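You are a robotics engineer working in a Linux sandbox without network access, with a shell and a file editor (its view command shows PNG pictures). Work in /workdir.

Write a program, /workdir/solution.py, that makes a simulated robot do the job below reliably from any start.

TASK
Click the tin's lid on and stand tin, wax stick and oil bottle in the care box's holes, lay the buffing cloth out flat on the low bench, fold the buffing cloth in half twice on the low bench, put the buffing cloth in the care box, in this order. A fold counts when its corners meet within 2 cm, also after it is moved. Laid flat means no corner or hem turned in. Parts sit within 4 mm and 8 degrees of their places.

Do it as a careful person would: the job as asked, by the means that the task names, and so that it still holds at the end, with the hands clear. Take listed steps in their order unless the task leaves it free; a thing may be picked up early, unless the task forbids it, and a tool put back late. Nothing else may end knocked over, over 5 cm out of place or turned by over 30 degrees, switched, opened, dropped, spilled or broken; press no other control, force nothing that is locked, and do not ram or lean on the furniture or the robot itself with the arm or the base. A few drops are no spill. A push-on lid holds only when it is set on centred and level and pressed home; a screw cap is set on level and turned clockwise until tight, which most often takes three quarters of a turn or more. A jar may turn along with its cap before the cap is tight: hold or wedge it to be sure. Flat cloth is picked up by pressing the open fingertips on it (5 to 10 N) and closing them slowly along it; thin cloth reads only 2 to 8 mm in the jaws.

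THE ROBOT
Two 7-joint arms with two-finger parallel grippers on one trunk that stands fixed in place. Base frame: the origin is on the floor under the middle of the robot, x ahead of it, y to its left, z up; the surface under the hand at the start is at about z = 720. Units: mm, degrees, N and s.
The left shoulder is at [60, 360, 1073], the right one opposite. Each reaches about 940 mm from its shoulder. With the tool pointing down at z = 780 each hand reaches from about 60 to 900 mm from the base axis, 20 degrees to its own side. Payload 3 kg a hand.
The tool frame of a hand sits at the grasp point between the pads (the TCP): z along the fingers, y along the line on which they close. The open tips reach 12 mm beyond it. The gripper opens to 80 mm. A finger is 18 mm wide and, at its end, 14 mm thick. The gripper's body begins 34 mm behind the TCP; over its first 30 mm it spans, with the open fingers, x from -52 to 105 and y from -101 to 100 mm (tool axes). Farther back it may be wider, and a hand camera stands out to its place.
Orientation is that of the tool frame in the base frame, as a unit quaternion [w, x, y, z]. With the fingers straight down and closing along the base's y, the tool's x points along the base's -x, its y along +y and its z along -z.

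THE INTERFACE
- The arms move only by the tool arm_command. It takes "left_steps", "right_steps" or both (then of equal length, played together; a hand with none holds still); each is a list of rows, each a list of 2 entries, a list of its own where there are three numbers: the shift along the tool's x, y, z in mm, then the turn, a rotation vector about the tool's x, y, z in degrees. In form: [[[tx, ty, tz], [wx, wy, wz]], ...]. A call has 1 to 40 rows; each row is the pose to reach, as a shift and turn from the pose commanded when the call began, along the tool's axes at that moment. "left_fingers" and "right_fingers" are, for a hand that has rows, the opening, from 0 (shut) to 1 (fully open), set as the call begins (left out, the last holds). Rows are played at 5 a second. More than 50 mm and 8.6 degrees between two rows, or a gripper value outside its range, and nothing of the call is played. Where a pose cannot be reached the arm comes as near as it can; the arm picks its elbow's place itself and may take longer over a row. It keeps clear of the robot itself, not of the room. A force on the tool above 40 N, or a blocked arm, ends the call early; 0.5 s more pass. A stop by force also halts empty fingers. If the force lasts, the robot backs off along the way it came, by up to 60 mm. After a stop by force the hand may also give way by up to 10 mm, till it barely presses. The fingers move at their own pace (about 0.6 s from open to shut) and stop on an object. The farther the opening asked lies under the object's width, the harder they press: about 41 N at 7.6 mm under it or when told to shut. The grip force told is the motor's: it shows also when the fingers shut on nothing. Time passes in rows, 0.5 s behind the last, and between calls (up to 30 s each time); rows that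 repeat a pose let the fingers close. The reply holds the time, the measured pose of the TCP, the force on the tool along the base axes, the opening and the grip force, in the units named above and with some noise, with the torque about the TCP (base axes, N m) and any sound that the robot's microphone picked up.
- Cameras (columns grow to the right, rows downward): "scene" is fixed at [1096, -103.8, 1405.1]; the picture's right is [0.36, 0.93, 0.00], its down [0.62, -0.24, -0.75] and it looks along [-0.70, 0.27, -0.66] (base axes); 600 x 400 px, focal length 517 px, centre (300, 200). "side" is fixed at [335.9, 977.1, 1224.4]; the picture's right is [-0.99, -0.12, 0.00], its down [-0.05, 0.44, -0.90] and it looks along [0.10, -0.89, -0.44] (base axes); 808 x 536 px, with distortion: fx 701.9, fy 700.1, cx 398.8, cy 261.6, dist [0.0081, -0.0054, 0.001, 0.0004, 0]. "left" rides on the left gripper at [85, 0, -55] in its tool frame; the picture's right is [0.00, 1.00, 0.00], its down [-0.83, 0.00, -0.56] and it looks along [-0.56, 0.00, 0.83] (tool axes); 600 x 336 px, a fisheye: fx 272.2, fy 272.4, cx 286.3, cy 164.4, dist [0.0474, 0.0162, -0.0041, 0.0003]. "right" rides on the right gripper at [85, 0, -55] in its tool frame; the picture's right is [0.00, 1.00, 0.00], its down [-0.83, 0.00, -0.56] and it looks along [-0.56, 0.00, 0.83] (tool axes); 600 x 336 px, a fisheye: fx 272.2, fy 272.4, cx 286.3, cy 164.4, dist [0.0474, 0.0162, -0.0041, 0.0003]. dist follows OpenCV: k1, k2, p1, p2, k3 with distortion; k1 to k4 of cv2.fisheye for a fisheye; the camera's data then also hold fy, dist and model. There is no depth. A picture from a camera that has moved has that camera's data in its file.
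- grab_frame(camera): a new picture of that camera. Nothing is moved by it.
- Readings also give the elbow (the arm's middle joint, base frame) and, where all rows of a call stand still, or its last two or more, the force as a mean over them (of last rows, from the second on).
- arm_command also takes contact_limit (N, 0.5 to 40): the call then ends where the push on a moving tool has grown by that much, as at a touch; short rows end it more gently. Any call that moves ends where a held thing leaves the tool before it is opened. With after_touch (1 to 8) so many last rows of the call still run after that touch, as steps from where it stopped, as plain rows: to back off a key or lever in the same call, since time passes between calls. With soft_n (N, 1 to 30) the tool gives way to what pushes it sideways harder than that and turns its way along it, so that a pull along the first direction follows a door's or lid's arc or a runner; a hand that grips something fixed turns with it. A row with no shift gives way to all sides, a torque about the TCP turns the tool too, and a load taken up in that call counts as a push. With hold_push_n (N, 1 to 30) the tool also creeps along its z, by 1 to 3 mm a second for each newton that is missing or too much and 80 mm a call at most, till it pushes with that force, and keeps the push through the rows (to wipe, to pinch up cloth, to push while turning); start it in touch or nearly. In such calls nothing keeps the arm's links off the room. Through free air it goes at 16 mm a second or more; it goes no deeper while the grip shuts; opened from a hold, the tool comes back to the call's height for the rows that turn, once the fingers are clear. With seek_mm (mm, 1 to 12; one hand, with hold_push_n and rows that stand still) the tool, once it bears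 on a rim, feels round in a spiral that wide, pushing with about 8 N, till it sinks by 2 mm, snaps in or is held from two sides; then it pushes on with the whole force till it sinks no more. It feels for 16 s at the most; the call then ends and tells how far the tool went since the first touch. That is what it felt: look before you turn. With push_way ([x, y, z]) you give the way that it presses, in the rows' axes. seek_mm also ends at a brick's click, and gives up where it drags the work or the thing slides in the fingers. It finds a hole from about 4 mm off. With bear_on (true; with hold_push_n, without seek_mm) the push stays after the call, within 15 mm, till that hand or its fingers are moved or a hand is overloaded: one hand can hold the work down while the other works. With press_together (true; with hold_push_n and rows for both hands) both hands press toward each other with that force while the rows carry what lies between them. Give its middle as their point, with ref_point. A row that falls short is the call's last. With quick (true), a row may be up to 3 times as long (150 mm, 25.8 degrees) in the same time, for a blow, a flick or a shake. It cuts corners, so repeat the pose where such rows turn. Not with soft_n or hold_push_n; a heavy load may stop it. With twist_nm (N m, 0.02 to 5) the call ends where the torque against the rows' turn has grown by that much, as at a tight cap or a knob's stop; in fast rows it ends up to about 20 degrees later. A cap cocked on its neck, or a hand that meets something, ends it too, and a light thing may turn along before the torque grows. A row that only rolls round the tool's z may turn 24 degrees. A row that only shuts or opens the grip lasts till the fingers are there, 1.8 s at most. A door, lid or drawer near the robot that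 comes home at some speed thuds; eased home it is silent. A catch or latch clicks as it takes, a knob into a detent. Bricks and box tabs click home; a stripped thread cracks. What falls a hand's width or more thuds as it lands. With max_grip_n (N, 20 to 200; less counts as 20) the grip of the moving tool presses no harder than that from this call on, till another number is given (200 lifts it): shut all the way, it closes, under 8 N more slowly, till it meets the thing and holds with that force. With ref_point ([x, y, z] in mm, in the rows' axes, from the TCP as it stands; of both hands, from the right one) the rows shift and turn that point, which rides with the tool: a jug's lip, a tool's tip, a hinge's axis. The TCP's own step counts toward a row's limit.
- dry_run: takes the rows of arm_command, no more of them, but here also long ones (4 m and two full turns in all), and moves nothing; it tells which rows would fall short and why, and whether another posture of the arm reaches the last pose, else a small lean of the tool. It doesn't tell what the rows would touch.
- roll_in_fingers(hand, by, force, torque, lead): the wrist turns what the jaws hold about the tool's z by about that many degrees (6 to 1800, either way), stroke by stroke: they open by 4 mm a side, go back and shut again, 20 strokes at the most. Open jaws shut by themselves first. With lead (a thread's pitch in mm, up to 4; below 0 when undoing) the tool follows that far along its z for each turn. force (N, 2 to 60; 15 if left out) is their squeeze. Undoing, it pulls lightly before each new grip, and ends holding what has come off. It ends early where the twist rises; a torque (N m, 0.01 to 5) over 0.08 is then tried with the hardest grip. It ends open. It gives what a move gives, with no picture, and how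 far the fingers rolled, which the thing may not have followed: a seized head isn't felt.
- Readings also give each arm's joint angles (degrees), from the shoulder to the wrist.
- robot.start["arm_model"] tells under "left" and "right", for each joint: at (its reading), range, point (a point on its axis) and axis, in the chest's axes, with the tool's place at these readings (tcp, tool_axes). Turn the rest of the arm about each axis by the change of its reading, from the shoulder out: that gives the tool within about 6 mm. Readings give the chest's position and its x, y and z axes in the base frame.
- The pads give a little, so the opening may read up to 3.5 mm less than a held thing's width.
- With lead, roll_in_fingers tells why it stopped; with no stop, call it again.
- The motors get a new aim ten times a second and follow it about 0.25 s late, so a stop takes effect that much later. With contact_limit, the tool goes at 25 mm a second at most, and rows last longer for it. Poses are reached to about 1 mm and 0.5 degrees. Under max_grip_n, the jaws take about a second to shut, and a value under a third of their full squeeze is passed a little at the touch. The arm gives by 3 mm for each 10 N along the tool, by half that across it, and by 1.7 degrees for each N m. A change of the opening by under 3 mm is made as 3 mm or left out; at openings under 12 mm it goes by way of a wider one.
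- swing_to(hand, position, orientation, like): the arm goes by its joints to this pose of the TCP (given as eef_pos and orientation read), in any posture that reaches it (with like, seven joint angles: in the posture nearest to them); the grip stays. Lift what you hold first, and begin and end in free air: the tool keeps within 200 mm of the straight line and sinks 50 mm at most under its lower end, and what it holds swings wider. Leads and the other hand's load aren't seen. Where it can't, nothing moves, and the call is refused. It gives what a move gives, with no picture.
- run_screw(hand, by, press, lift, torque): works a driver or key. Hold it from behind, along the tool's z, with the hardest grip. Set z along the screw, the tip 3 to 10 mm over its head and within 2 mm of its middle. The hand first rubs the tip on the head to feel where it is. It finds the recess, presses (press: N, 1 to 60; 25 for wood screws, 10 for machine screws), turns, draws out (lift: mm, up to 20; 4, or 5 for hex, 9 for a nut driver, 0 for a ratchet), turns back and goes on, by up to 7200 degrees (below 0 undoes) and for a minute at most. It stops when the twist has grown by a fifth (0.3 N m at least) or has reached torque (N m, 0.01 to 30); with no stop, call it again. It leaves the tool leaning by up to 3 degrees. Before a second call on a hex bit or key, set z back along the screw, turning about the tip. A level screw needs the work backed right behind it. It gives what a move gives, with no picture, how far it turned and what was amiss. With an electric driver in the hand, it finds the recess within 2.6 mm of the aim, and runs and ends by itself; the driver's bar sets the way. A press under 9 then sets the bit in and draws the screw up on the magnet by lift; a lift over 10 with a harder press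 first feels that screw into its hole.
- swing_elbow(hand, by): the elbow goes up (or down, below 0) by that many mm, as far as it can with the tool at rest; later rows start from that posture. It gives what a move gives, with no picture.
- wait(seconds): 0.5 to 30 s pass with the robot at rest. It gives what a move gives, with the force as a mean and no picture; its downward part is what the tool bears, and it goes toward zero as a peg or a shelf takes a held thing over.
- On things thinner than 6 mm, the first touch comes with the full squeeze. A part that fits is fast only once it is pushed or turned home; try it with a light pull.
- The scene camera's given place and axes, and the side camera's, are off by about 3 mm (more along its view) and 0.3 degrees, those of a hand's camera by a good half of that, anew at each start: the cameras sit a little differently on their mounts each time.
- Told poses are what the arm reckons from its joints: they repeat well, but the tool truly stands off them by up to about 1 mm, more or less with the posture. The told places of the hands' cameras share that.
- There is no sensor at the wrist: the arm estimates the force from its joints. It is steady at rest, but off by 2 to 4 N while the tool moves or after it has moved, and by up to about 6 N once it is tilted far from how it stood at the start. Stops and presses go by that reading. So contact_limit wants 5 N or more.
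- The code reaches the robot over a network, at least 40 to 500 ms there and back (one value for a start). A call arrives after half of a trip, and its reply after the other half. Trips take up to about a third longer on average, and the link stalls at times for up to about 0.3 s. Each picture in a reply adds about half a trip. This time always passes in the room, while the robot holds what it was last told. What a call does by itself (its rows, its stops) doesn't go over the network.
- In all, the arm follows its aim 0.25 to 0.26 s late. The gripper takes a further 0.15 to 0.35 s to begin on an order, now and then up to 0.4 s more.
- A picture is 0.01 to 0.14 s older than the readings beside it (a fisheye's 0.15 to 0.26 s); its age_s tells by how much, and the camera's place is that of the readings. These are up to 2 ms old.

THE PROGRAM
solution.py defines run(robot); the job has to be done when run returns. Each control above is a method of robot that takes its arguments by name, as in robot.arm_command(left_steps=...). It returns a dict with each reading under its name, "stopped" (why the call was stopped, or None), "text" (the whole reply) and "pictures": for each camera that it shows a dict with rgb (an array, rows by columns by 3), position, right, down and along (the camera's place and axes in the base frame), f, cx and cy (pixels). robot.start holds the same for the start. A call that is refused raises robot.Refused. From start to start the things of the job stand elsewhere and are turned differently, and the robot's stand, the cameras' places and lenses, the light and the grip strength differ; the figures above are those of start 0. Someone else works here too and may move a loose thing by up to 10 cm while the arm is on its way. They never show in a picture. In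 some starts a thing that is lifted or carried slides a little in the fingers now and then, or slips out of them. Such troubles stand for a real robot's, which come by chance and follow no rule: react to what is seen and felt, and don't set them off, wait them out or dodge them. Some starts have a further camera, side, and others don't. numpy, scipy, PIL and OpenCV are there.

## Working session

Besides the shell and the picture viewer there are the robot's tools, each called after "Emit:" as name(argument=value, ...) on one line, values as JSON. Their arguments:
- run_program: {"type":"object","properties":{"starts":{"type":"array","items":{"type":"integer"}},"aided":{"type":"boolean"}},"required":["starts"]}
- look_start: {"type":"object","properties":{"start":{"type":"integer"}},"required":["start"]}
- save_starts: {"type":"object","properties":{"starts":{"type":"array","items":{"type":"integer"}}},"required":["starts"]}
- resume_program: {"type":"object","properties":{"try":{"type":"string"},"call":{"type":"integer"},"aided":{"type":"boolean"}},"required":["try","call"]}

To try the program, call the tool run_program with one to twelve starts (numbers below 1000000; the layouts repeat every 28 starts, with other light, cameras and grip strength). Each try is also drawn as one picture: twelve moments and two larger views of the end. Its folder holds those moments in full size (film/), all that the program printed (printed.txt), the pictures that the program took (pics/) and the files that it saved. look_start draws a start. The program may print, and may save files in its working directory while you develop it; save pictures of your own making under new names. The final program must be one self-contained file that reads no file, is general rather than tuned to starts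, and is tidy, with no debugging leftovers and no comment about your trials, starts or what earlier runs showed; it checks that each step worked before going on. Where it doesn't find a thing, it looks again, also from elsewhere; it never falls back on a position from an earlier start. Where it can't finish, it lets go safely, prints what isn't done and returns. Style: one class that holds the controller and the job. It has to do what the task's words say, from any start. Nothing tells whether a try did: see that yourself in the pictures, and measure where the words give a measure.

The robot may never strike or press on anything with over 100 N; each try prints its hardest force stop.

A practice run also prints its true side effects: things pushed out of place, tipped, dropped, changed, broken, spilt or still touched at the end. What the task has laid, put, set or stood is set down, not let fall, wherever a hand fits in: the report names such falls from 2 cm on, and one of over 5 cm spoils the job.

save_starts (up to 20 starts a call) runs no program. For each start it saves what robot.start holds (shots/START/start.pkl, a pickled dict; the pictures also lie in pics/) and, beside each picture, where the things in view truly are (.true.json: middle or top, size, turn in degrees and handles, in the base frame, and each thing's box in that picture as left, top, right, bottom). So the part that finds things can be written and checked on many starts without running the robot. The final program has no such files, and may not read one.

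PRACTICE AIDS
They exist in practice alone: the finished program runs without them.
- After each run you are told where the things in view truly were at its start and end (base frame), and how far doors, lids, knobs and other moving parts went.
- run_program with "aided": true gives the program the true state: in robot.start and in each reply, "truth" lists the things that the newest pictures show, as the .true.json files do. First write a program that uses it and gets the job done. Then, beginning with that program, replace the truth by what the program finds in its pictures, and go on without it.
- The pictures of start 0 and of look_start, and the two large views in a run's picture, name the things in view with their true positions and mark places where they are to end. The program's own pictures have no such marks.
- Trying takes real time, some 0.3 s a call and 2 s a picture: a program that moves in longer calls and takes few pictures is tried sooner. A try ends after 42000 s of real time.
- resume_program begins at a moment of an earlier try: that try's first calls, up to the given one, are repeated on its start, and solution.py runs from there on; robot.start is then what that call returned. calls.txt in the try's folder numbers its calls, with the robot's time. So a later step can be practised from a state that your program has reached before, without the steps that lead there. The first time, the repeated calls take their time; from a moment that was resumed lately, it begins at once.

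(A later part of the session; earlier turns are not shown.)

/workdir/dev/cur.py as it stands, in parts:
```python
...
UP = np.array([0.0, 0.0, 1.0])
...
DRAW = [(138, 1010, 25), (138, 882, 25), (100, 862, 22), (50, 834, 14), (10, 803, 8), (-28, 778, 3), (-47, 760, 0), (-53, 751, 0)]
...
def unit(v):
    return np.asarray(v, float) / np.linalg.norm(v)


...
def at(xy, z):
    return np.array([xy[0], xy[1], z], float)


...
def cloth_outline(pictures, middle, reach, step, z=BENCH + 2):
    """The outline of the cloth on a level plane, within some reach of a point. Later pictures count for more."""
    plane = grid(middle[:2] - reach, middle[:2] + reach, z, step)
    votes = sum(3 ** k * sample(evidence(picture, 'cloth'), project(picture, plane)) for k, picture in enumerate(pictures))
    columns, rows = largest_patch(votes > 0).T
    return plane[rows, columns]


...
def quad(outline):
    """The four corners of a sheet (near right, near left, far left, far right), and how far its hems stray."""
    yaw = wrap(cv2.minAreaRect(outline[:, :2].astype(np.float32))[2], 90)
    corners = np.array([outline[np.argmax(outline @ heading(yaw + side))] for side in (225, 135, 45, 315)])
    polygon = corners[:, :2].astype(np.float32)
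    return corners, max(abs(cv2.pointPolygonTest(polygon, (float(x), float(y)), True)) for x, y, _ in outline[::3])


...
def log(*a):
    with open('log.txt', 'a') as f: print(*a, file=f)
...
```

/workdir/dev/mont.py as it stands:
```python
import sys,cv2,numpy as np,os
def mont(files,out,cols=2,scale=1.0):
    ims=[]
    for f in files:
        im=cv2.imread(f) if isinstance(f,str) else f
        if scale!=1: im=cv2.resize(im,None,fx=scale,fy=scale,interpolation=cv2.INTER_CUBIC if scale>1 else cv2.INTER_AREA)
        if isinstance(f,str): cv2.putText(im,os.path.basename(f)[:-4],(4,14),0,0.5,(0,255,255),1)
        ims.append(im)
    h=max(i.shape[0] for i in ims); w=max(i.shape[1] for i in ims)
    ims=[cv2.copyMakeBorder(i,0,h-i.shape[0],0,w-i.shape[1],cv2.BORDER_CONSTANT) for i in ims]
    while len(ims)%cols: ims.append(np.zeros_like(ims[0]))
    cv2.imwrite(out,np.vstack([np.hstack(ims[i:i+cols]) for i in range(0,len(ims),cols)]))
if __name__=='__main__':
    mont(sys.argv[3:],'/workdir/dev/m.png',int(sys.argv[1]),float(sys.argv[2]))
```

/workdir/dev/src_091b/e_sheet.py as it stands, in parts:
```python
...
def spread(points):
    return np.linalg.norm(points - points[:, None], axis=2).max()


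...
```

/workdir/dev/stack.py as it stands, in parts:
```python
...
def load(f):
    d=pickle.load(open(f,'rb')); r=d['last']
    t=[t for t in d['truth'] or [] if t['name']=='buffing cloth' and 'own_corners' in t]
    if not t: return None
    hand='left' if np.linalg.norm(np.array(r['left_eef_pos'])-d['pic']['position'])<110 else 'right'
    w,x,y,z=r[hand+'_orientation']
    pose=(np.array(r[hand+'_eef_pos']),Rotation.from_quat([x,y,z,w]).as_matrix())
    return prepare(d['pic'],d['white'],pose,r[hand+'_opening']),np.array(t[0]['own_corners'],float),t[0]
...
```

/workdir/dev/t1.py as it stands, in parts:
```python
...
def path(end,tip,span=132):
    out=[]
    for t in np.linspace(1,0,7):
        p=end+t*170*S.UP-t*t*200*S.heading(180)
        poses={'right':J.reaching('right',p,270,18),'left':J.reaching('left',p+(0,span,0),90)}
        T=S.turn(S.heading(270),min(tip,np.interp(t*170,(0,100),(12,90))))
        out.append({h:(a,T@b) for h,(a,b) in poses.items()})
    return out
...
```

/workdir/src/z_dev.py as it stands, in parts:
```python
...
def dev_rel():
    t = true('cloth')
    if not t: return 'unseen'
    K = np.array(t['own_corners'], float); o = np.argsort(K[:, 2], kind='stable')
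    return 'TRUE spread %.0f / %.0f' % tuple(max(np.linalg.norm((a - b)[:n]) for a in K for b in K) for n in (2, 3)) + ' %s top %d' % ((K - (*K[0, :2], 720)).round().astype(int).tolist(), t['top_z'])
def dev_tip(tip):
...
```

```bash
cd /workdir; for s in 252 255 258 261 263 269 273; do echo $s; grep -E "== folded|== stack|    end |== over" runs/091_start$s/log.txt | sed -E 's/TRUE open.*//; s/ top [0-9]+.*//; s/TRUE spread//; s/\.0//g' | awk '/== folded 175/{f=1} /== stack/{if(!f) next; f=0} {print}' | cut -c1-200; done; n=$(grep -B3 -m1 "sheet area 0.35 \[340" runs/091_start255/log.txt | grep -o "#[0-9]* picture" | tr -dc 0-9); echo $n; python dev/show.py raw 2 1 $(ls runs/091_start255/p*_overlook.pkl | awk -F/p -v n=$n '($2+0)<=n' | tail -2)
```

```text
252
  == folded 350 [171. 350. 173. 363.] stray 3 
    end [371. 227. 723.] edge [370. 235. 723.] [[723, 386, 721], [373, 392, 721], [374, 396, 723], [726, 396, 728]]
    end [376. 394. 723.] edge [372. 374. 723.] [[723, 386, 721], [373, 392, 721], [374, 396, 723], [726, 396, 728]]
    end [576. 226. 723.] edge [578. 234. 723.] [[567, 383, 721], [509, 385, 793], [510, 390, 796], [568, 392, 728]]
    end [570. 387. 723.] edge [572. 367. 723.] [[567, 383, 721], [509, 385, 793], [510, 390, 796], [568, 392, 728]]
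  == over  10 / 29 [[0, 0, 1], [-5, 4, 24], [-4, 9, 28], [2, 8, 4]]
  == folded 175 [180. 179. 168. 175.] stray 5  19 / 19 [[0, 0, 1], [10, -1, 10], [17, 8, 5], [2, 9, 4]]
  == stack 10.6 [[0, 0], [5, 9], [6, 8], [5, 9]] [578. 382.]  19 / 19 [[0, 0, 1], [10, -1, 10], [17, 8, 5], [2, 9, 4]]
    end [420. 207. 726.] edge [416. 214. 726.] [[567, 385, 721], [577, 384, 730], [584, 393, 725], [569, 394, 724]]
    end [404. 376. 726.] edge [404. 356. 726.] [[567, 385, 721], [577, 384, 730], [584, 393, 725], [569, 394, 724]]
  == folded 175 [170. 177. 173. 172.] stray 6  16 / 18 [[0, 0, 24], [-14, -2, 35], [1, -2, 34], [1, 3, 34]]
  == stack 18.9 [[0, 0], [18, 4], [19, 3], [17, 5]] [570. -28.]  16 / 18 [[0, 0, 24], [-14, -2, 35], [1, -2, 34], [1, 3, 34]]
  == folded 175 [171. 176. 178. 165.] stray 8  13 / 17 [[0, 0, 24], [-11, -3, 36], [1, -3, 35], [1, 2, 34]]
  == stack 13.7 [[0, 0], [13, 3], [13, 3], [12, 4]] [589. -31.]  13 / 17 [[0, 0, 24], [-11, -3, 36], [1, -3, 35], [1, 2, 34]]
  == folded 175 [170. 175. 180. 166.] stray 7  12 / 16 [[0, 0, 24], [-10, -3, 36], [0, -3, 36], [1, 2, 34]]
  == stack 13.1 [[0, 0], [13, 3], [13, 1], [12, 4]] [591. -35.]  12 / 16 [[0, 0, 24], [-10, -3, 36], [0, -3, 36], [1, 2, 34]]
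255
  == folded 350 [169. 353. 171. 357.] stray 4 
    end [372. 274. 723.] edge [372. 282. 723.] [[371, 439, 723], [371, 434, 721], [723, 428, 721], [726, 441, 727]]
    end [372. 438. 723.] edge [371. 418. 723.] [[371, 439, 723], [371, 434, 721], [723, 428, 721], [726, 441, 727]]
    end [589. 276. 723.] edge [589. 284. 723.] [[508, 440, 795], [506, 434, 790], [573, 428, 721], [571, 443, 726]]
    end [570. 440. 723.] edge [575. 420. 723.] [[508, 440, 795], [506, 434, 790], [573, 428, 721], [571, 443, 726]]
  == over  14 / 29 [[0, 0, 26], [-1, -5, 21], [10, -10, 1], [9, 4, 8]]
  == folded 175 [174. 174. 169. 172.] stray 5  15 / 16 [[0, 0, 6], [-10, -6, 8], [-8, -9, 1], [-9, 6, 6]]
  == stack 12 [[0, 0], [11, 4], [11, 4], [2, 10]] [569. 435.]  15 / 16 [[0, 0, 6], [-10, -6, 8], [-8, -9, 1], [-9, 6, 6]]
    end [429. 245. 726.] edge [424. 253. 726.] [[582, 440, 726], [572, 434, 728], [574, 431, 721], [573, 446, 726]]
    end [404. 421. 726.] edge [402. 400. 726.] [[582, 440, 726], [572, 434, 728], [574, 431, 721], [573, 446, 726]]
  == folded 175 [173. 166. 174. 175.] stray 13  24 / 25 [[0, 0, 29], [-15, 4, 31], [9, 2, 25], [-7, 17, 31]]
  == stack 23.2 [[0, 0], [8, 9], [23, -5], [7, 10]] [572.  28.]  24 / 25 [[0, 0, 29], [-15, 4, 31], [9, 2, 25], [-7, 17, 31]]
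  == folded 175 [177. 163. 173. 174.] stray 12  18 / 20 [[0, 0, 29], [-8, 4, 31], [7, 4, 24], [-6, 17, 32]]
  == stack 19.4 [[0, 0], [2, 12], [14, -1], [1, 13]] [590.  22.]  18 / 20 [[0, 0, 29], [-8, 4, 31], [7, 4, 24], [-6, 17, 32]]
  == folded 175 [176. 164. 174. 175.] stray 11  18 / 19 [[0, 0, 29], [-8, 4, 31], [6, 5, 24], [-6, 17, 32]]
  == stack 18.8 [[0, 0], [1, 12], [13, -2], [1, 12]] [589.  18.]  18 / 19 [[0, 0, 29], [-8, 4, 31], [6, 5, 24], [-6, 17, 32]]
  == folded 350 [172. 349. 170. 362.] stray 4 
    end [368. 273. 723.] edge [368. 281. 723.] [[719, 433, 721], [724, 444, 723], [369, 442, 722], [371, 434, 721]]
    end [370. 441. 723.] edge [368. 421. 723.] [[719, 433, 721], [724, 444, 723], [369, 442, 722], [371, 434, 721]]
    end [582. 273. 723.] edge [586. 281. 723.] [[573, 430, 721], [573, 440, 723], [508, 437, 795], [507, 428, 793]]
    end [571. 439. 723.] edge [574. 419. 723.] [[573, 430, 721], [573, 440, 723], [508, 437, 795], [507, 428, 793]]
  == over  20 / 32 [[0, 0, 1], [-1, 10, 4], [-17, 7, 27], [-17, -2, 25]]
  == folded 175 [174. 176. 163. 175.] stray 6  11 / 12 [[0, 0, 1], [-1, 11, 2], [4, 8, 3], [-5, 2, 8]]
  == stack 10 [[0, 0], [9, 0], [10, -0], [4, 2]] [574. 443.]  11 / 12 [[0, 0, 1], [-1, 11, 2], [4, 8, 3], [-5, 2, 8]]
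    end [432. 248. 726.] edge [428. 256. 726.] [[580, 435, 721], [579, 446, 722], [584, 443, 723], [575, 437, 728]]
    end [405. 420. 726.] edge [407. 400. 726.] [[580, 435, 721], [579, 446, 722], [584, 443, 723], [575, 437, 728]]
  == folded 175 [176. 171. 174. 172.] stray 10  19 / 20 [[0, 0, 24], [6, 8, 25], [9, -9, 30], [-5, -7, 32]]
  == stack 17 [[0, 0], [11, 13], [12, 11], [11, 13]] [576.  24.]  19 / 20 [[0, 0, 24], [6, 8, 25], [9, -9, 30], [-5, -7, 32]]
  == folded 175 [176. 173. 181. 162.] stray 10  18 / 19 [[0, 0, 24], [4, 7, 25], [5, -9, 27], [-8, -6, 31]]
  == stack 16.7 [[0, 0], [11, 12], [13, 10], [11, 12]] [587.  19.]  18 / 19 [[0, 0, 24], [4, 7, 25], [5, -9, 27], [-8, -6, 31]]
  == folded 175 [176. 171. 183. 162.] stray 10  18 / 19 [[0, 0, 24], [5, 7, 25], [6, -10, 27], [-7, -6, 31]]
  == stack 17 [[0, 0], [12, 12], [13, 10], [10, 13]] [589.  15.]  18 / 19 [[0, 0, 24], [5, 7, 25], [6, -10, 27], [-7, -6, 31]]
258
  == folded 350 [172. 352. 174. 358.] stray 4 
    end [369. 178. 723.] edge [369. 186. 723.] [[722, 344, 721], [369, 343, 721], [368, 348, 723], [724, 352, 723]]
    end [368. 347. 723.] edge [367. 327. 723.] [[722, 344, 721], [369, 343, 721], [368, 348, 723], [724, 352, 723]]
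    end [594. 188. 723.] edge [594. 196. 723.] [[574, 346, 721], [507, 347, 791], [509, 353, 794], [574, 354, 723]]
    end [573. 354. 723.] edge [577. 334. 723.] [[574, 346, 721], [507, 347, 791], [509, 353, 794], [574, 354, 723]]
  == over  13 / 29 [[0, 0, 1], [-11, 5, 24], [-9, 10, 27], [0, 9, 4]]
  == folded 175 [182. 171. 171. 176.] stray 7  14 / 14 [[0, 0, 1], [1, 7, 6], [7, 12, 4], [0, 9, 3]]
  == stack 6 [[0, 0], [5, 2], [6, 1], [4, 3]] [576. 358.]  14 / 14 [[0, 0, 1], [1, 7, 6], [7, 12, 4], [0, 9, 3]]
    end [433. 161. 726.] edge [429. 169. 726.] [[575, 347, 721], [576, 354, 726], [582, 359, 724], [575, 356, 723]]
    end [412. 337. 726.] edge [410. 316. 726.] [[575, 347, 721], [576, 354, 726], [582, 359, 724], [575, 356, 723]]
  == folded 175 [168. 176. 178. 174.] stray 5  23 / 23 [[0, 0, 24], [-21, 9, 29], [-9, 11, 28], [-2, 12, 24]]
  == stack 19.1 [[0, 0], [18, 5], [19, 4], [18, 5]] [575. -79.]  23 / 23 [[0, 0, 24], [-21, 9, 29], [-9, 11, 28], [-2, 12, 24]]
  == folded 175 [170. 174. 177. 174.] stray 4  16 / 17 [[0, 0, 24], [-14, 8, 30], [-6, 9, 28], [-1, 10, 24]]
  == stack 11.8 [[0, 0], [11, -3], [11, -3], [11, -3]] [591. -78.]  16 / 17 [[0, 0, 24], [-14, 8, 30], [-6, 9, 28], [-1, 10, 24]]
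  == folded 350 [173. 347. 170. 360.] stray 8 
    end [370. 179. 723.] edge [370. 187. 723.] [[722, 349, 721], [370, 348, 725], [370, 342, 721], [723, 341, 721]]
    end [372. 347. 723.] edge [370. 327. 723.] [[722, 349, 721], [370, 348, 725], [370, 342, 721], [723, 341, 721]]
    end [371. 173. 723.] edge [369. 181. 723.] [[718, 351, 721], [371, 346, 734], [367, 334, 721], [719, 343, 721]]
    end [370. 341. 723.] edge [369. 321. 723.] [[718, 351, 721], [371, 346, 734], [367, 334, 721], [719, 343, 721]]
    end [576. 212. 723.] edge [579. 220. 723.] [[553, 377, 722], [493, 375, 818], [484, 369, 791], [556, 369, 721]]
    end [552. 376. 723.] edge [560. 356. 723.] [[553, 377, 722], [493, 375, 818], [484, 369, 791], [556, 369, 721]]
  == over  11 / 49 [[0, 0, 2], [0, 0, 49], [-8, -7, 22], [3, -9, 1]]
  == folded 175 [169. 181. 169. 180.] stray 12  32 / 32 [[0, 0, 1], [28, 10, 1], [6, -2, 8], [2, -9, 1]]
  == stack 24.5 [[0, 0], [15, 19], [16, 18], [15, 19]] [569. 369.]  32 / 32 [[0, 0, 1], [28, 10, 1], [6, -2, 8], [2, -9, 1]]
261
  == folded 350 [176. 354. 173. 366.] stray 6 
    end [373. 318. 723.] edge [373. 326. 723.] [[373, 487, 723], [375, 482, 721], [722, 478, 722], [724, 488, 726]]
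    end [373. 484. 723.] edge [371. 464. 723.] [[373, 487, 723], [375, 482, 721], [722, 478, 722], [724, 488, 726]]
    end [360. 317. 723.] edge [360. 325. 723.] [[378, 486, 722], [364, 477, 721], [709, 473, 723], [707, 483, 727]]
    end [366. 475. 723.] edge [362. 455. 723.] [[378, 486, 722], [364, 477, 721], [709, 473, 723], [707, 483, 727]]
    end [516. 299. 723.] edge [519. 307. 723.] [[476, 458, 798], [459, 458, 790], [518, 458, 723], [515, 467, 727]]
    end [520. 460. 723.] edge [522. 439. 723.] [[476, 458, 798], [459, 458, 790], [518, 458, 723], [515, 467, 727]]
  == over  13 / 32 [[0, 0, 33], [-6, -11, 21], [-1, -9, 2], [-3, 0, 5]]
  == folded 175 [181. 182. 173. 187.] stray 5  27 / 27 [[0, 0, 1], [-14, -10, 13], [-25, -10, 1], [-27, 0, 2]]
  == stack 6.5 [[0, 0], [6, 1], [7, -0], [6, 1]] [537. 463.]  27 / 27 [[0, 0, 1], [-14, -10, 13], [-25, -10, 1], [-27, 0, 2]]
    end [357. 295. 726.] edge [355. 303. 726.] [[543, 468, 721], [529, 458, 733], [518, 458, 721], [516, 468, 722]]
    end [360. 468. 726.] edge [356. 448. 726.] [[543, 468, 721], [529, 458, 733], [518, 458, 721], [516, 468, 722]]
263
  == folded 350 [173. 348. 171. 360.] stray 5 
    end [369. 181. 723.] edge [369. 189. 723.] [[372, 352, 721], [371, 340, 721], [722, 341, 721], [726, 351, 724]]
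    end [375. 354. 723.] edge [372. 334. 723.] [[372, 352, 721], [371, 340, 721], [722, 341, 721], [726, 351, 724]]
    end [573. 182. 723.] edge [575. 190. 723.] [[510, 348, 798], [509, 335, 796], [566, 341, 721], [570, 351, 724]]
    end [570. 350. 723.] edge [573. 330. 723.] [[510, 348, 798], [509, 335, 796], [566, 341, 721], [570, 351, 724]]
  == over  14 / 31 [[0, 0, 30], [-1, -12, 27], [3, -11, 1], [8, -1, 5]]
  == folded 175 [181. 173. 168. 179.] stray 7  22 / 22 [[0, 0, 1], [-4, -8, 5], [-19, -12, 1], [-15, -2, 2]]
  == stack 4.1 [[0, 0], [2, -1], [3, -3], [1, -1]] [585. 357.]  22 / 22 [[0, 0, 1], [-4, -8, 5], [-19, -12, 1], [-15, -2, 2]]
    end [411. 174. 726.] edge [408. 182. 726.] [[588, 354, 721], [584, 346, 725], [569, 342, 721], [573, 352, 722]]
    end [413. 353. 726.] edge [408. 333. 726.] [[588, 354, 721], [584, 346, 725], [569, 342, 721], [573, 352, 722]]
  == folded 175 [175. 172. 188. 157.] stray 17  27 / 27 [[0, 0, 28], [-19, 6, 29], [-4, -16, 24], [-1, -10, 26]]
  == stack 22.1 [[0, 0], [20, -8], [20, -9], [20, -8]] [532. -81.]  27 / 27 [[0, 0, 28], [-19, 6, 29], [-4, -16, 24], [-1, -10, 26]]
  == folded 175 [175. 173. 184. 159.] stray 17  26 / 26 [[0, 0, 26], [-17, 8, 29], [-4, -14, 24], [-2, -10, 25]]
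  == stack 22.3 [[0, 0], [18, 13], [18, 13], [1, 21]] [ 539. -106.]  26 / 26 [[0, 0, 26], [-17, 8, 29], [-4, -14, 24], [-2, -10, 25]]
  == folded 175 [178. 171. 167. 176.] stray 17  25 / 26 [[0, 0, 26], [-15, 9, 30], [-4, -14, 24], [-3, -11, 26]]
  == stack 19.9 [[0, 0], [15, -9], [15, -9], [-3, -1]] [543. -86.]  25 / 26 [[0, 0, 26], [-15, 9, 30], [-4, -14, 24], [-3, -11, 26]]
  == folded 350 [168. 348. 171. 347.] stray 16 
    end [367. 173. 723.] edge [367. 181. 723.] [[374, 346, 721], [727, 343, 721], [711, 347, 722], [360, 322, 725]]
    end [376. 347. 723.] edge [361. 328. 723.] [[374, 346, 721], [727, 343, 721], [711, 347, 722], [360, 322, 725]]
    end [368. 174. 723.] edge [366. 182. 723.] [[371, 347, 721], [724, 344, 721], [708, 348, 722], [361, 321, 732]]
    end [374. 348. 723.] edge [362. 329. 723.] [[371, 347, 721], [724, 344, 721], [708, 348, 722], [361, 321, 732]]
    end [366. 170. 723.] edge [364. 178. 723.] [[363, 344, 721], [718, 347, 721], [698, 352, 721], [353, 323, 735]]
    end [365. 345. 723.] edge [351. 326. 723.] [[363, 344, 721], [718, 347, 721], [698, 352, 721], [353, 323, 735]]
269
  == folded 350 [173. 351. 172. 359.] stray 5 
    end [367. 129. 723.] edge [367. 137. 723.] [[368, 293, 721], [368, 297, 723], [724, 298, 723], [723, 295, 721]]
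    end [371. 296. 723.] edge [369. 276. 723.] [[368, 293, 721], [368, 297, 723], [724, 298, 723], [723, 295, 721]]
    end [581. 157. 723.] edge [583. 165. 723.] [[502, 315, 790], [504, 318, 788], [569, 321, 723], [568, 318, 721]]
    end [570. 320. 723.] edge [575. 300. 723.] [[502, 315, 790], [504, 318, 789], [569, 321, 723], [568, 318, 721]]
  == over  17 / 24 [[0, 0, 20], [2, 2, 19], [17, 1, 4], [16, -2, 2]]
  == folded 175 [174. 170. 171. 177.] stray 11  9 / 13 [[0, 0, 6], [4, -4, 11], [-2, -4, 3], [-4, -7, 1]]
  == stack 22 [[0, 0], [0, -1], [10, -16], [-4, 1]] [581. 330.]  9 / 13 [[0, 0, 6], [4, -4, 11], [-2, -4, 3], [-4, -7, 1]]
273
  == folded 350 [171. 348. 172. 356.] stray 3 
    end [370. 168. 723.] edge [370. 176. 723.] [[370, 340, 721], [370, 342, 726], [722, 343, 722], [720, 339, 721]]
    end [371. 340. 723.] edge [368. 320. 723.] [[370, 340, 721], [370, 342, 726], [722, 343, 722], [720, 339, 721]]
    end [369. 173. 723.] edge [368. 181. 723.] [[366, 340, 721], [368, 342, 729], [721, 343, 722], [719, 340, 721]]
    end [367. 340. 723.] edge [366. 320. 723.] [[366, 340, 721], [368, 342, 729], [721, 343, 722], [719, 340, 721]]
    end [369. 178. 723.] edge [367. 186. 723.] [[365, 342, 721], [362, 342, 729], [715, 347, 722], [714, 343, 721]]
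    end [362. 340. 723.] edge [361. 320. 723.] [[365, 342, 721], [362, 342, 729], [715, 347, 722], [714, 343, 721]]
  == folded 350 [173. 350. 174. 356.] stray 4 
    end [369. 175. 723.] edge [369. 183. 723.] [[369, 339, 721], [369, 345, 727], [722, 346, 722], [722, 342, 721]]
    end [370. 343. 723.] edge [367. 323. 723.] [[369, 339, 721], [369, 345, 727], [722, 346, 722], [722, 342, 721]]
    end [366. 182. 723.] edge [363. 191. 723.] [[364, 335, 721], [366, 342, 731], [715, 344, 722], [714, 341, 721]]
    end [365. 339. 723.] edge [363. 319. 723.] [[364, 335, 721], [366, 342, 731], [715, 344, 722], [714, 341, 721]]
    end [578. 198. 723.] edge [583. 206. 723.] [[491, 357, 792], [499, 364, 816], [559, 369, 721], [566, 358, 721]]
    end [557. 367. 723.] edge [566. 347. 723.] [[491, 357, 792], [499, 364, 816], [559, 369, 721], [566, 358, 721]]
  == over  18 / 46 [[0, 0, 23], [7, 9, 47], [5, 17, 2], [10, 5, 1]]
  == folded 175 [161. 198. 164. 183.] stray 10  47 / 47 [[0, 0, 9], [30, 4, 1], [-17, 6, 2], [-11, -5, 1]]
  == stack 29.7 [[0, 0], [29, 3], [29, 3], [28, 4]] [576. 363.]  47 / 47 [[0, 0, 9], [30, 4, 1], [-17, 6, 2], [-11, -5, 1]]
443
```

View /workdir/dev/m.png

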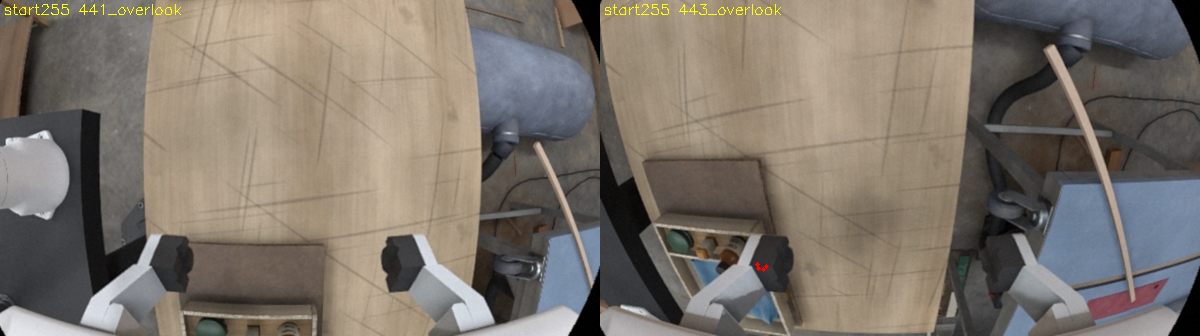

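```bash
cd /workdir
cat dev/cur.py | head -20; cat > dev/t_lat.py <<'E'
import sys,glob,pickle,re; sys.path.insert(0,'/workdir/dev')
import numpy as np
src=''.join(open(f).read() for f in sorted(glob.glob('/workdir/src/[a-e]_*.py'))); log=lambda *a:0
exec(src)
for d in sorted(glob.glob('/workdir/runs/0[6-9]*')):
    try: L=open(d+'/log.txt').read().split('\n')
    except OSError: continue
    n=None; seen=None
    for l in L:
        m=re.match(r'  #(\d+) picture left overlook',l)
        if m: n=int(m.group(1))
        if '== folded 175' in l and n:
            x=pickle.load(open('%s/p%03d_overlook.pkl'%(d,n),'rb')); t=[t for t in x['truth'] if t['name']=='buffing cloth' and 'centre' in t]
            if not t: continue
            K=np.array(t[0]['own_corners'],float); inbox=K[:,2].min()>740
            if spread(K)>45 or not inbox: continue
            p={k:v for k,v in x['pic'].items() if k!='cloth'}
            z=K[:,2].min()+5; o=cloth_outline([p],at(K.mean(0)-(85,85,0),z),320,1,z)
            c,st=quad(o); way=unit(c[2]-c[1]+c[3]-c[0]); ac=np.cross(UP,way); u,v=o@way,o@ac
            W=[np.ptp(v[(u>u.max()-b)&(u<u.max()-a)]) for a,b in ((0,45),(60,100),(130,165))]
            print(d[-12:],n,'true lat %2.0f'%np.ptp(K@ac),'x %2.0f'%np.ptp(K@way),'3d %2.0f'%spread(K),'W',np.round(W),'stray %.0f'%st,'len %.0f'%np.ptp(u))
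E
python dev/t_lat.py
```

```text
"""Packs a wood care box: lid on the tin; tin, wax stick and oil bottle into their holes;
the buffing cloth laid flat, folded twice and put in. Units: mm, degrees, N; base frame."""
from functools import lru_cache
from types import SimpleNamespace

import cv2
import numpy as np
from scipy.optimize import minimize
from scipy.spatial.transform import Rotation

UP = np.array([0.0, 0.0, 1.0])
SHOULDER = {'left': np.array([60.0, 360.0]), 'right': np.array([60.0, -360.0])}
CAMERA_AT = np.array([85.0, 0.0, -55.0])
CAMERA_ALONG = np.array([-0.5616, 0.0, 0.8275])

# Heights of the bench, the board and the parts of the box.
BENCH, BOARD, FLOOR, INSERT, RIM = 720.0, 737.0, 743.0, 761.0, 777.0

# Holes in the box's own frame: x, y and half the width.
HOLES = {'tin': (-65.5, 116.0, 27.8), 'stick': (9.8, 116.0, 11.3), 'bottle': (72.0, 116.0, 19.4)}Traceback (most recent call last):
  File "/workdir/dev/t_lat.py", line 18, in <module>
    z=K[:,2].min()+5; o=cloth_outline([p],at(K.mean(0)-(85,85,0),z),320,1,z)
                        ~~~~~~~~~~~~~^^^^^^^^^^^^^^^^^^^^^^^^^^^^^^^^^^^^^^^
  File "<string>", line 446, in cloth_outline
  File "<string>", line 446, in <genexpr>
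  File "<string>", line 216, in evidence
KeyError: 'tint'
```

```bash
cd /workdir && wc -l src/*.py && cat dev/build.sh && cat dev/c7.py && cat src/z_dev.py
```

```text
    67 src/a_head.py
     4 src/b_colours.py
    56 src/c_geom.py
    54 src/c_geom2.py
   249 src/d_see.py
   121 src/e_sheet.py
   180 src/f_ctl.py
   347 src/g_rigid.py
   657 src/h_cloth.py
    52 src/i_job.py
    55 src/z_dev.py
  1842 total
#!/bin/bash
# usage: build.sh main.py   (dev build)
cd /workdir; cat src/[a-y]_*.py src/z_dev.py "$@" > solution.py; python -m py_compile solution.py


def run(robot):
    import os, re
    m = re.search(r'start(\d+)', os.getcwd()); v = int(m.group(1)) if m else 0
    DEV.k = STARTS.index(v) if v in STARTS else v
    def enough():
        if time.time() - DEV.t > LIMIT: raise TimeoutError('time')
    DEV.enough = enough
    job = CareBoxJob(robot)
    try:
        job.persist(job.take_stock)
        job.persist(job.close_tin)
        for name in HOLES: job.persist(job.stow, name)
        log('  == rigid done')
    except Exception as e:
        log('FATAL', traceback.format_exc()[-500:])
        job.load = None; job.attempt(job.recover)
    try:
        for _ in range(9):
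            job.pack_cloth(); log('  == boxed')
            if time.time() - DEV.t > LIMIT - 1500: break
            job.park('right')
    except TimeoutError:
        log('FATAL time')
    except Exception as e:
        log('FATAL', traceback.format_exc()[-600:])
    job.free_hands()
STARTS = [252, 254, 255, 256, 257, 258, 260, 261, 263, 264, 269, 273]
LIMIT = 5600


import pickle, time, traceback
DEV = SimpleNamespace(n=0, back=26, snap=lambda *a: 0, truth=None, t=time.time(), pinches=[(32, 4, 5)] * 3, short=9, aside=3, inset=20, land=23, roll=-7, meet=13, release=lambda job, way: job.let_go(list(SHOULDER), 36), spine=(48, 5, 3.5, (0, 7, 14, 20), 9), right=8, spread=18, enough=lambda: 0, vary=lambda: 0)
TRUE = {'open tin': 'polish tin', 'tin': 'polish tin', 'lid': 'polish lid', 'stick': 'wax stick', 'bottle': 'oil bottle', 'cloth': 'buffing cloth', 'box': 'care box'}
def log(*a):
    with open('log.txt', 'a') as f: print(*a, file=f)
def true(name):
    for t in DEV.truth or []:
        if t['name'] == TRUE[name] and 'centre' in t: return t
def dev_call(job, paths, first, options):
    DEV.n += 1; r = job.reading; DEV.truth = r.get('truth')
    known = ('eef_pos', 'orientation', 'force', 'torque', 'opening', 'angles', 'elbow', 'chest', 'clock', 'text', 'pictures', 'truth', 'stopped', 'joints allow', 'stops so far')
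    extra = {k: v for k, v in r.items() if not any(w in k for w in known)}
    for h, p in paths.items():
        pm, rm = job.pose(h); g = p[first:first + 40][-1]
        log(f'  #{DEV.n} {h[0]} t={r["clock"]} rt={time.time()-DEV.t:.0f} n={len(p)} {",".join(k[:6] for k in options)} at {pm.round()} err {(pm-g[0]).round(1)} {angle_between(rm, g[1]):.1f} F {np.round(r[h+"_contact_force"])} op {r[h+"_opening"]} J {np.round(r[h+"_joint angles"]).astype(int).tolist()} {r["stopped"] or ""} {extra or ""}')
def dev_dry(job, hand, poses, reply):
    DEV.n += 1
    bad = [v for k, v in reply.items() if 'fall short' in k]
    if bad: log(f'  #{DEV.n} dry {hand} {poses[-1][0].round()} side {twist(hand, *poses[-1])[1]:.0f} FAIL', str(bad)[:140])
def dev_picture(job, hand, picture, reply):
    DEV.n += 1; DEV.truth = reply.get('truth')
    import inspect
    note = [f.function for f in inspect.stack()[2:5] if f.function not in ('look', '<listcomp>')][0]
    log(f'  #{DEV.n} picture {hand} {note}', ' '.join(f"{k[0]}{np.array(true(k)['centre']).astype(int).tolist()}/{true(k)['tilt']}" for k in ('tin', 'lid', 'stick', 'bottle') if true(k)) if not getattr(DEV, 'cloth', 0) else '')
    if getattr(DEV, 'cloth', 0) and true('cloth'): t = true('cloth'); log('     cloth', np.array(t['own_corners']).astype(int).tolist(), 'top', t['top_z'], 'open', t['lies_open'])
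    pickle.dump({'pic': picture, 'truth': DEV.truth, 'white': job.white[hand], 'load': job.load and dict(vars(job.load)), 'last': {k: v for k, v in job.reading.items() if k not in ('pictures', 'text', 'arm_model')}}, open(f'p{DEV.n:03d}_{note}.pkl', 'wb'))
def dev_thing(job, name, pose, note):
    t = true(name)
    if pose is None: return log('   ', note, name, 'None')
    log('   ', note, name, pose.middle.round(1), 'tilt %.0f az %.0f match %.2f' % (tilt(pose), azimuth(pose.axes[:, 2 if tilt(pose) > 1 else 0]), pose.match), t and f"err {(pose.middle - t['centre']).round(1)} true tilt {t['tilt']}")
def dev_cloth():
    t = true('cloth')
    if not t: return ''
    K = np.array(t['own_corners'], float)
    return 'TRUE open %.2f top %.0f sides %s diag %s z %s' % (t['lies_open'], t['top_z'], sides(K).round().astype(int).tolist(), np.linalg.norm(K[:2] - K[2:], axis=1).round().astype(int).tolist(), (K[:, 2] - 720).astype(int).tolist())
def dev_rel():
    t = true('cloth')
    if not t: return 'unseen'
    K = np.array(t['own_corners'], float); o = np.argsort(K[:, 2], kind='stable')
    return 'TRUE spread %.0f / %.0f' % tuple(max(np.linalg.norm((a - b)[:n]) for a in K for b in K) for n in (2, 3)) + ' %s top %d' % ((K - (*K[0, :2], 720)).round().astype(int).tolist(), t['top_z'])
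def dev_tip(tip):
    t = true('cloth')
    if not t: return ''
    K = np.array(t['own_corners'], float); d = K - tip
    return 'true %s z %s' % (d[np.argmin(np.linalg.norm(d, axis=1))].round().astype(int).tolist(), np.sort(d[:, 2]).astype(int).tolist())
def dev_abs():
    t = true('cloth')
    return np.array(t['own_corners']).astype(int).tolist() if t else ''
def dev_corner(tip):
    t = true('cloth')
    if not t: return ''
    K = np.array(t['own_corners'], float); k = np.argmin(np.linalg.norm(K - tip.point, axis=1))
    return 'TRUE K%d short %.0f z %.0f' % (k, (tip.point - K[k]) @ tip.out, K[k, 2] - 720)
```

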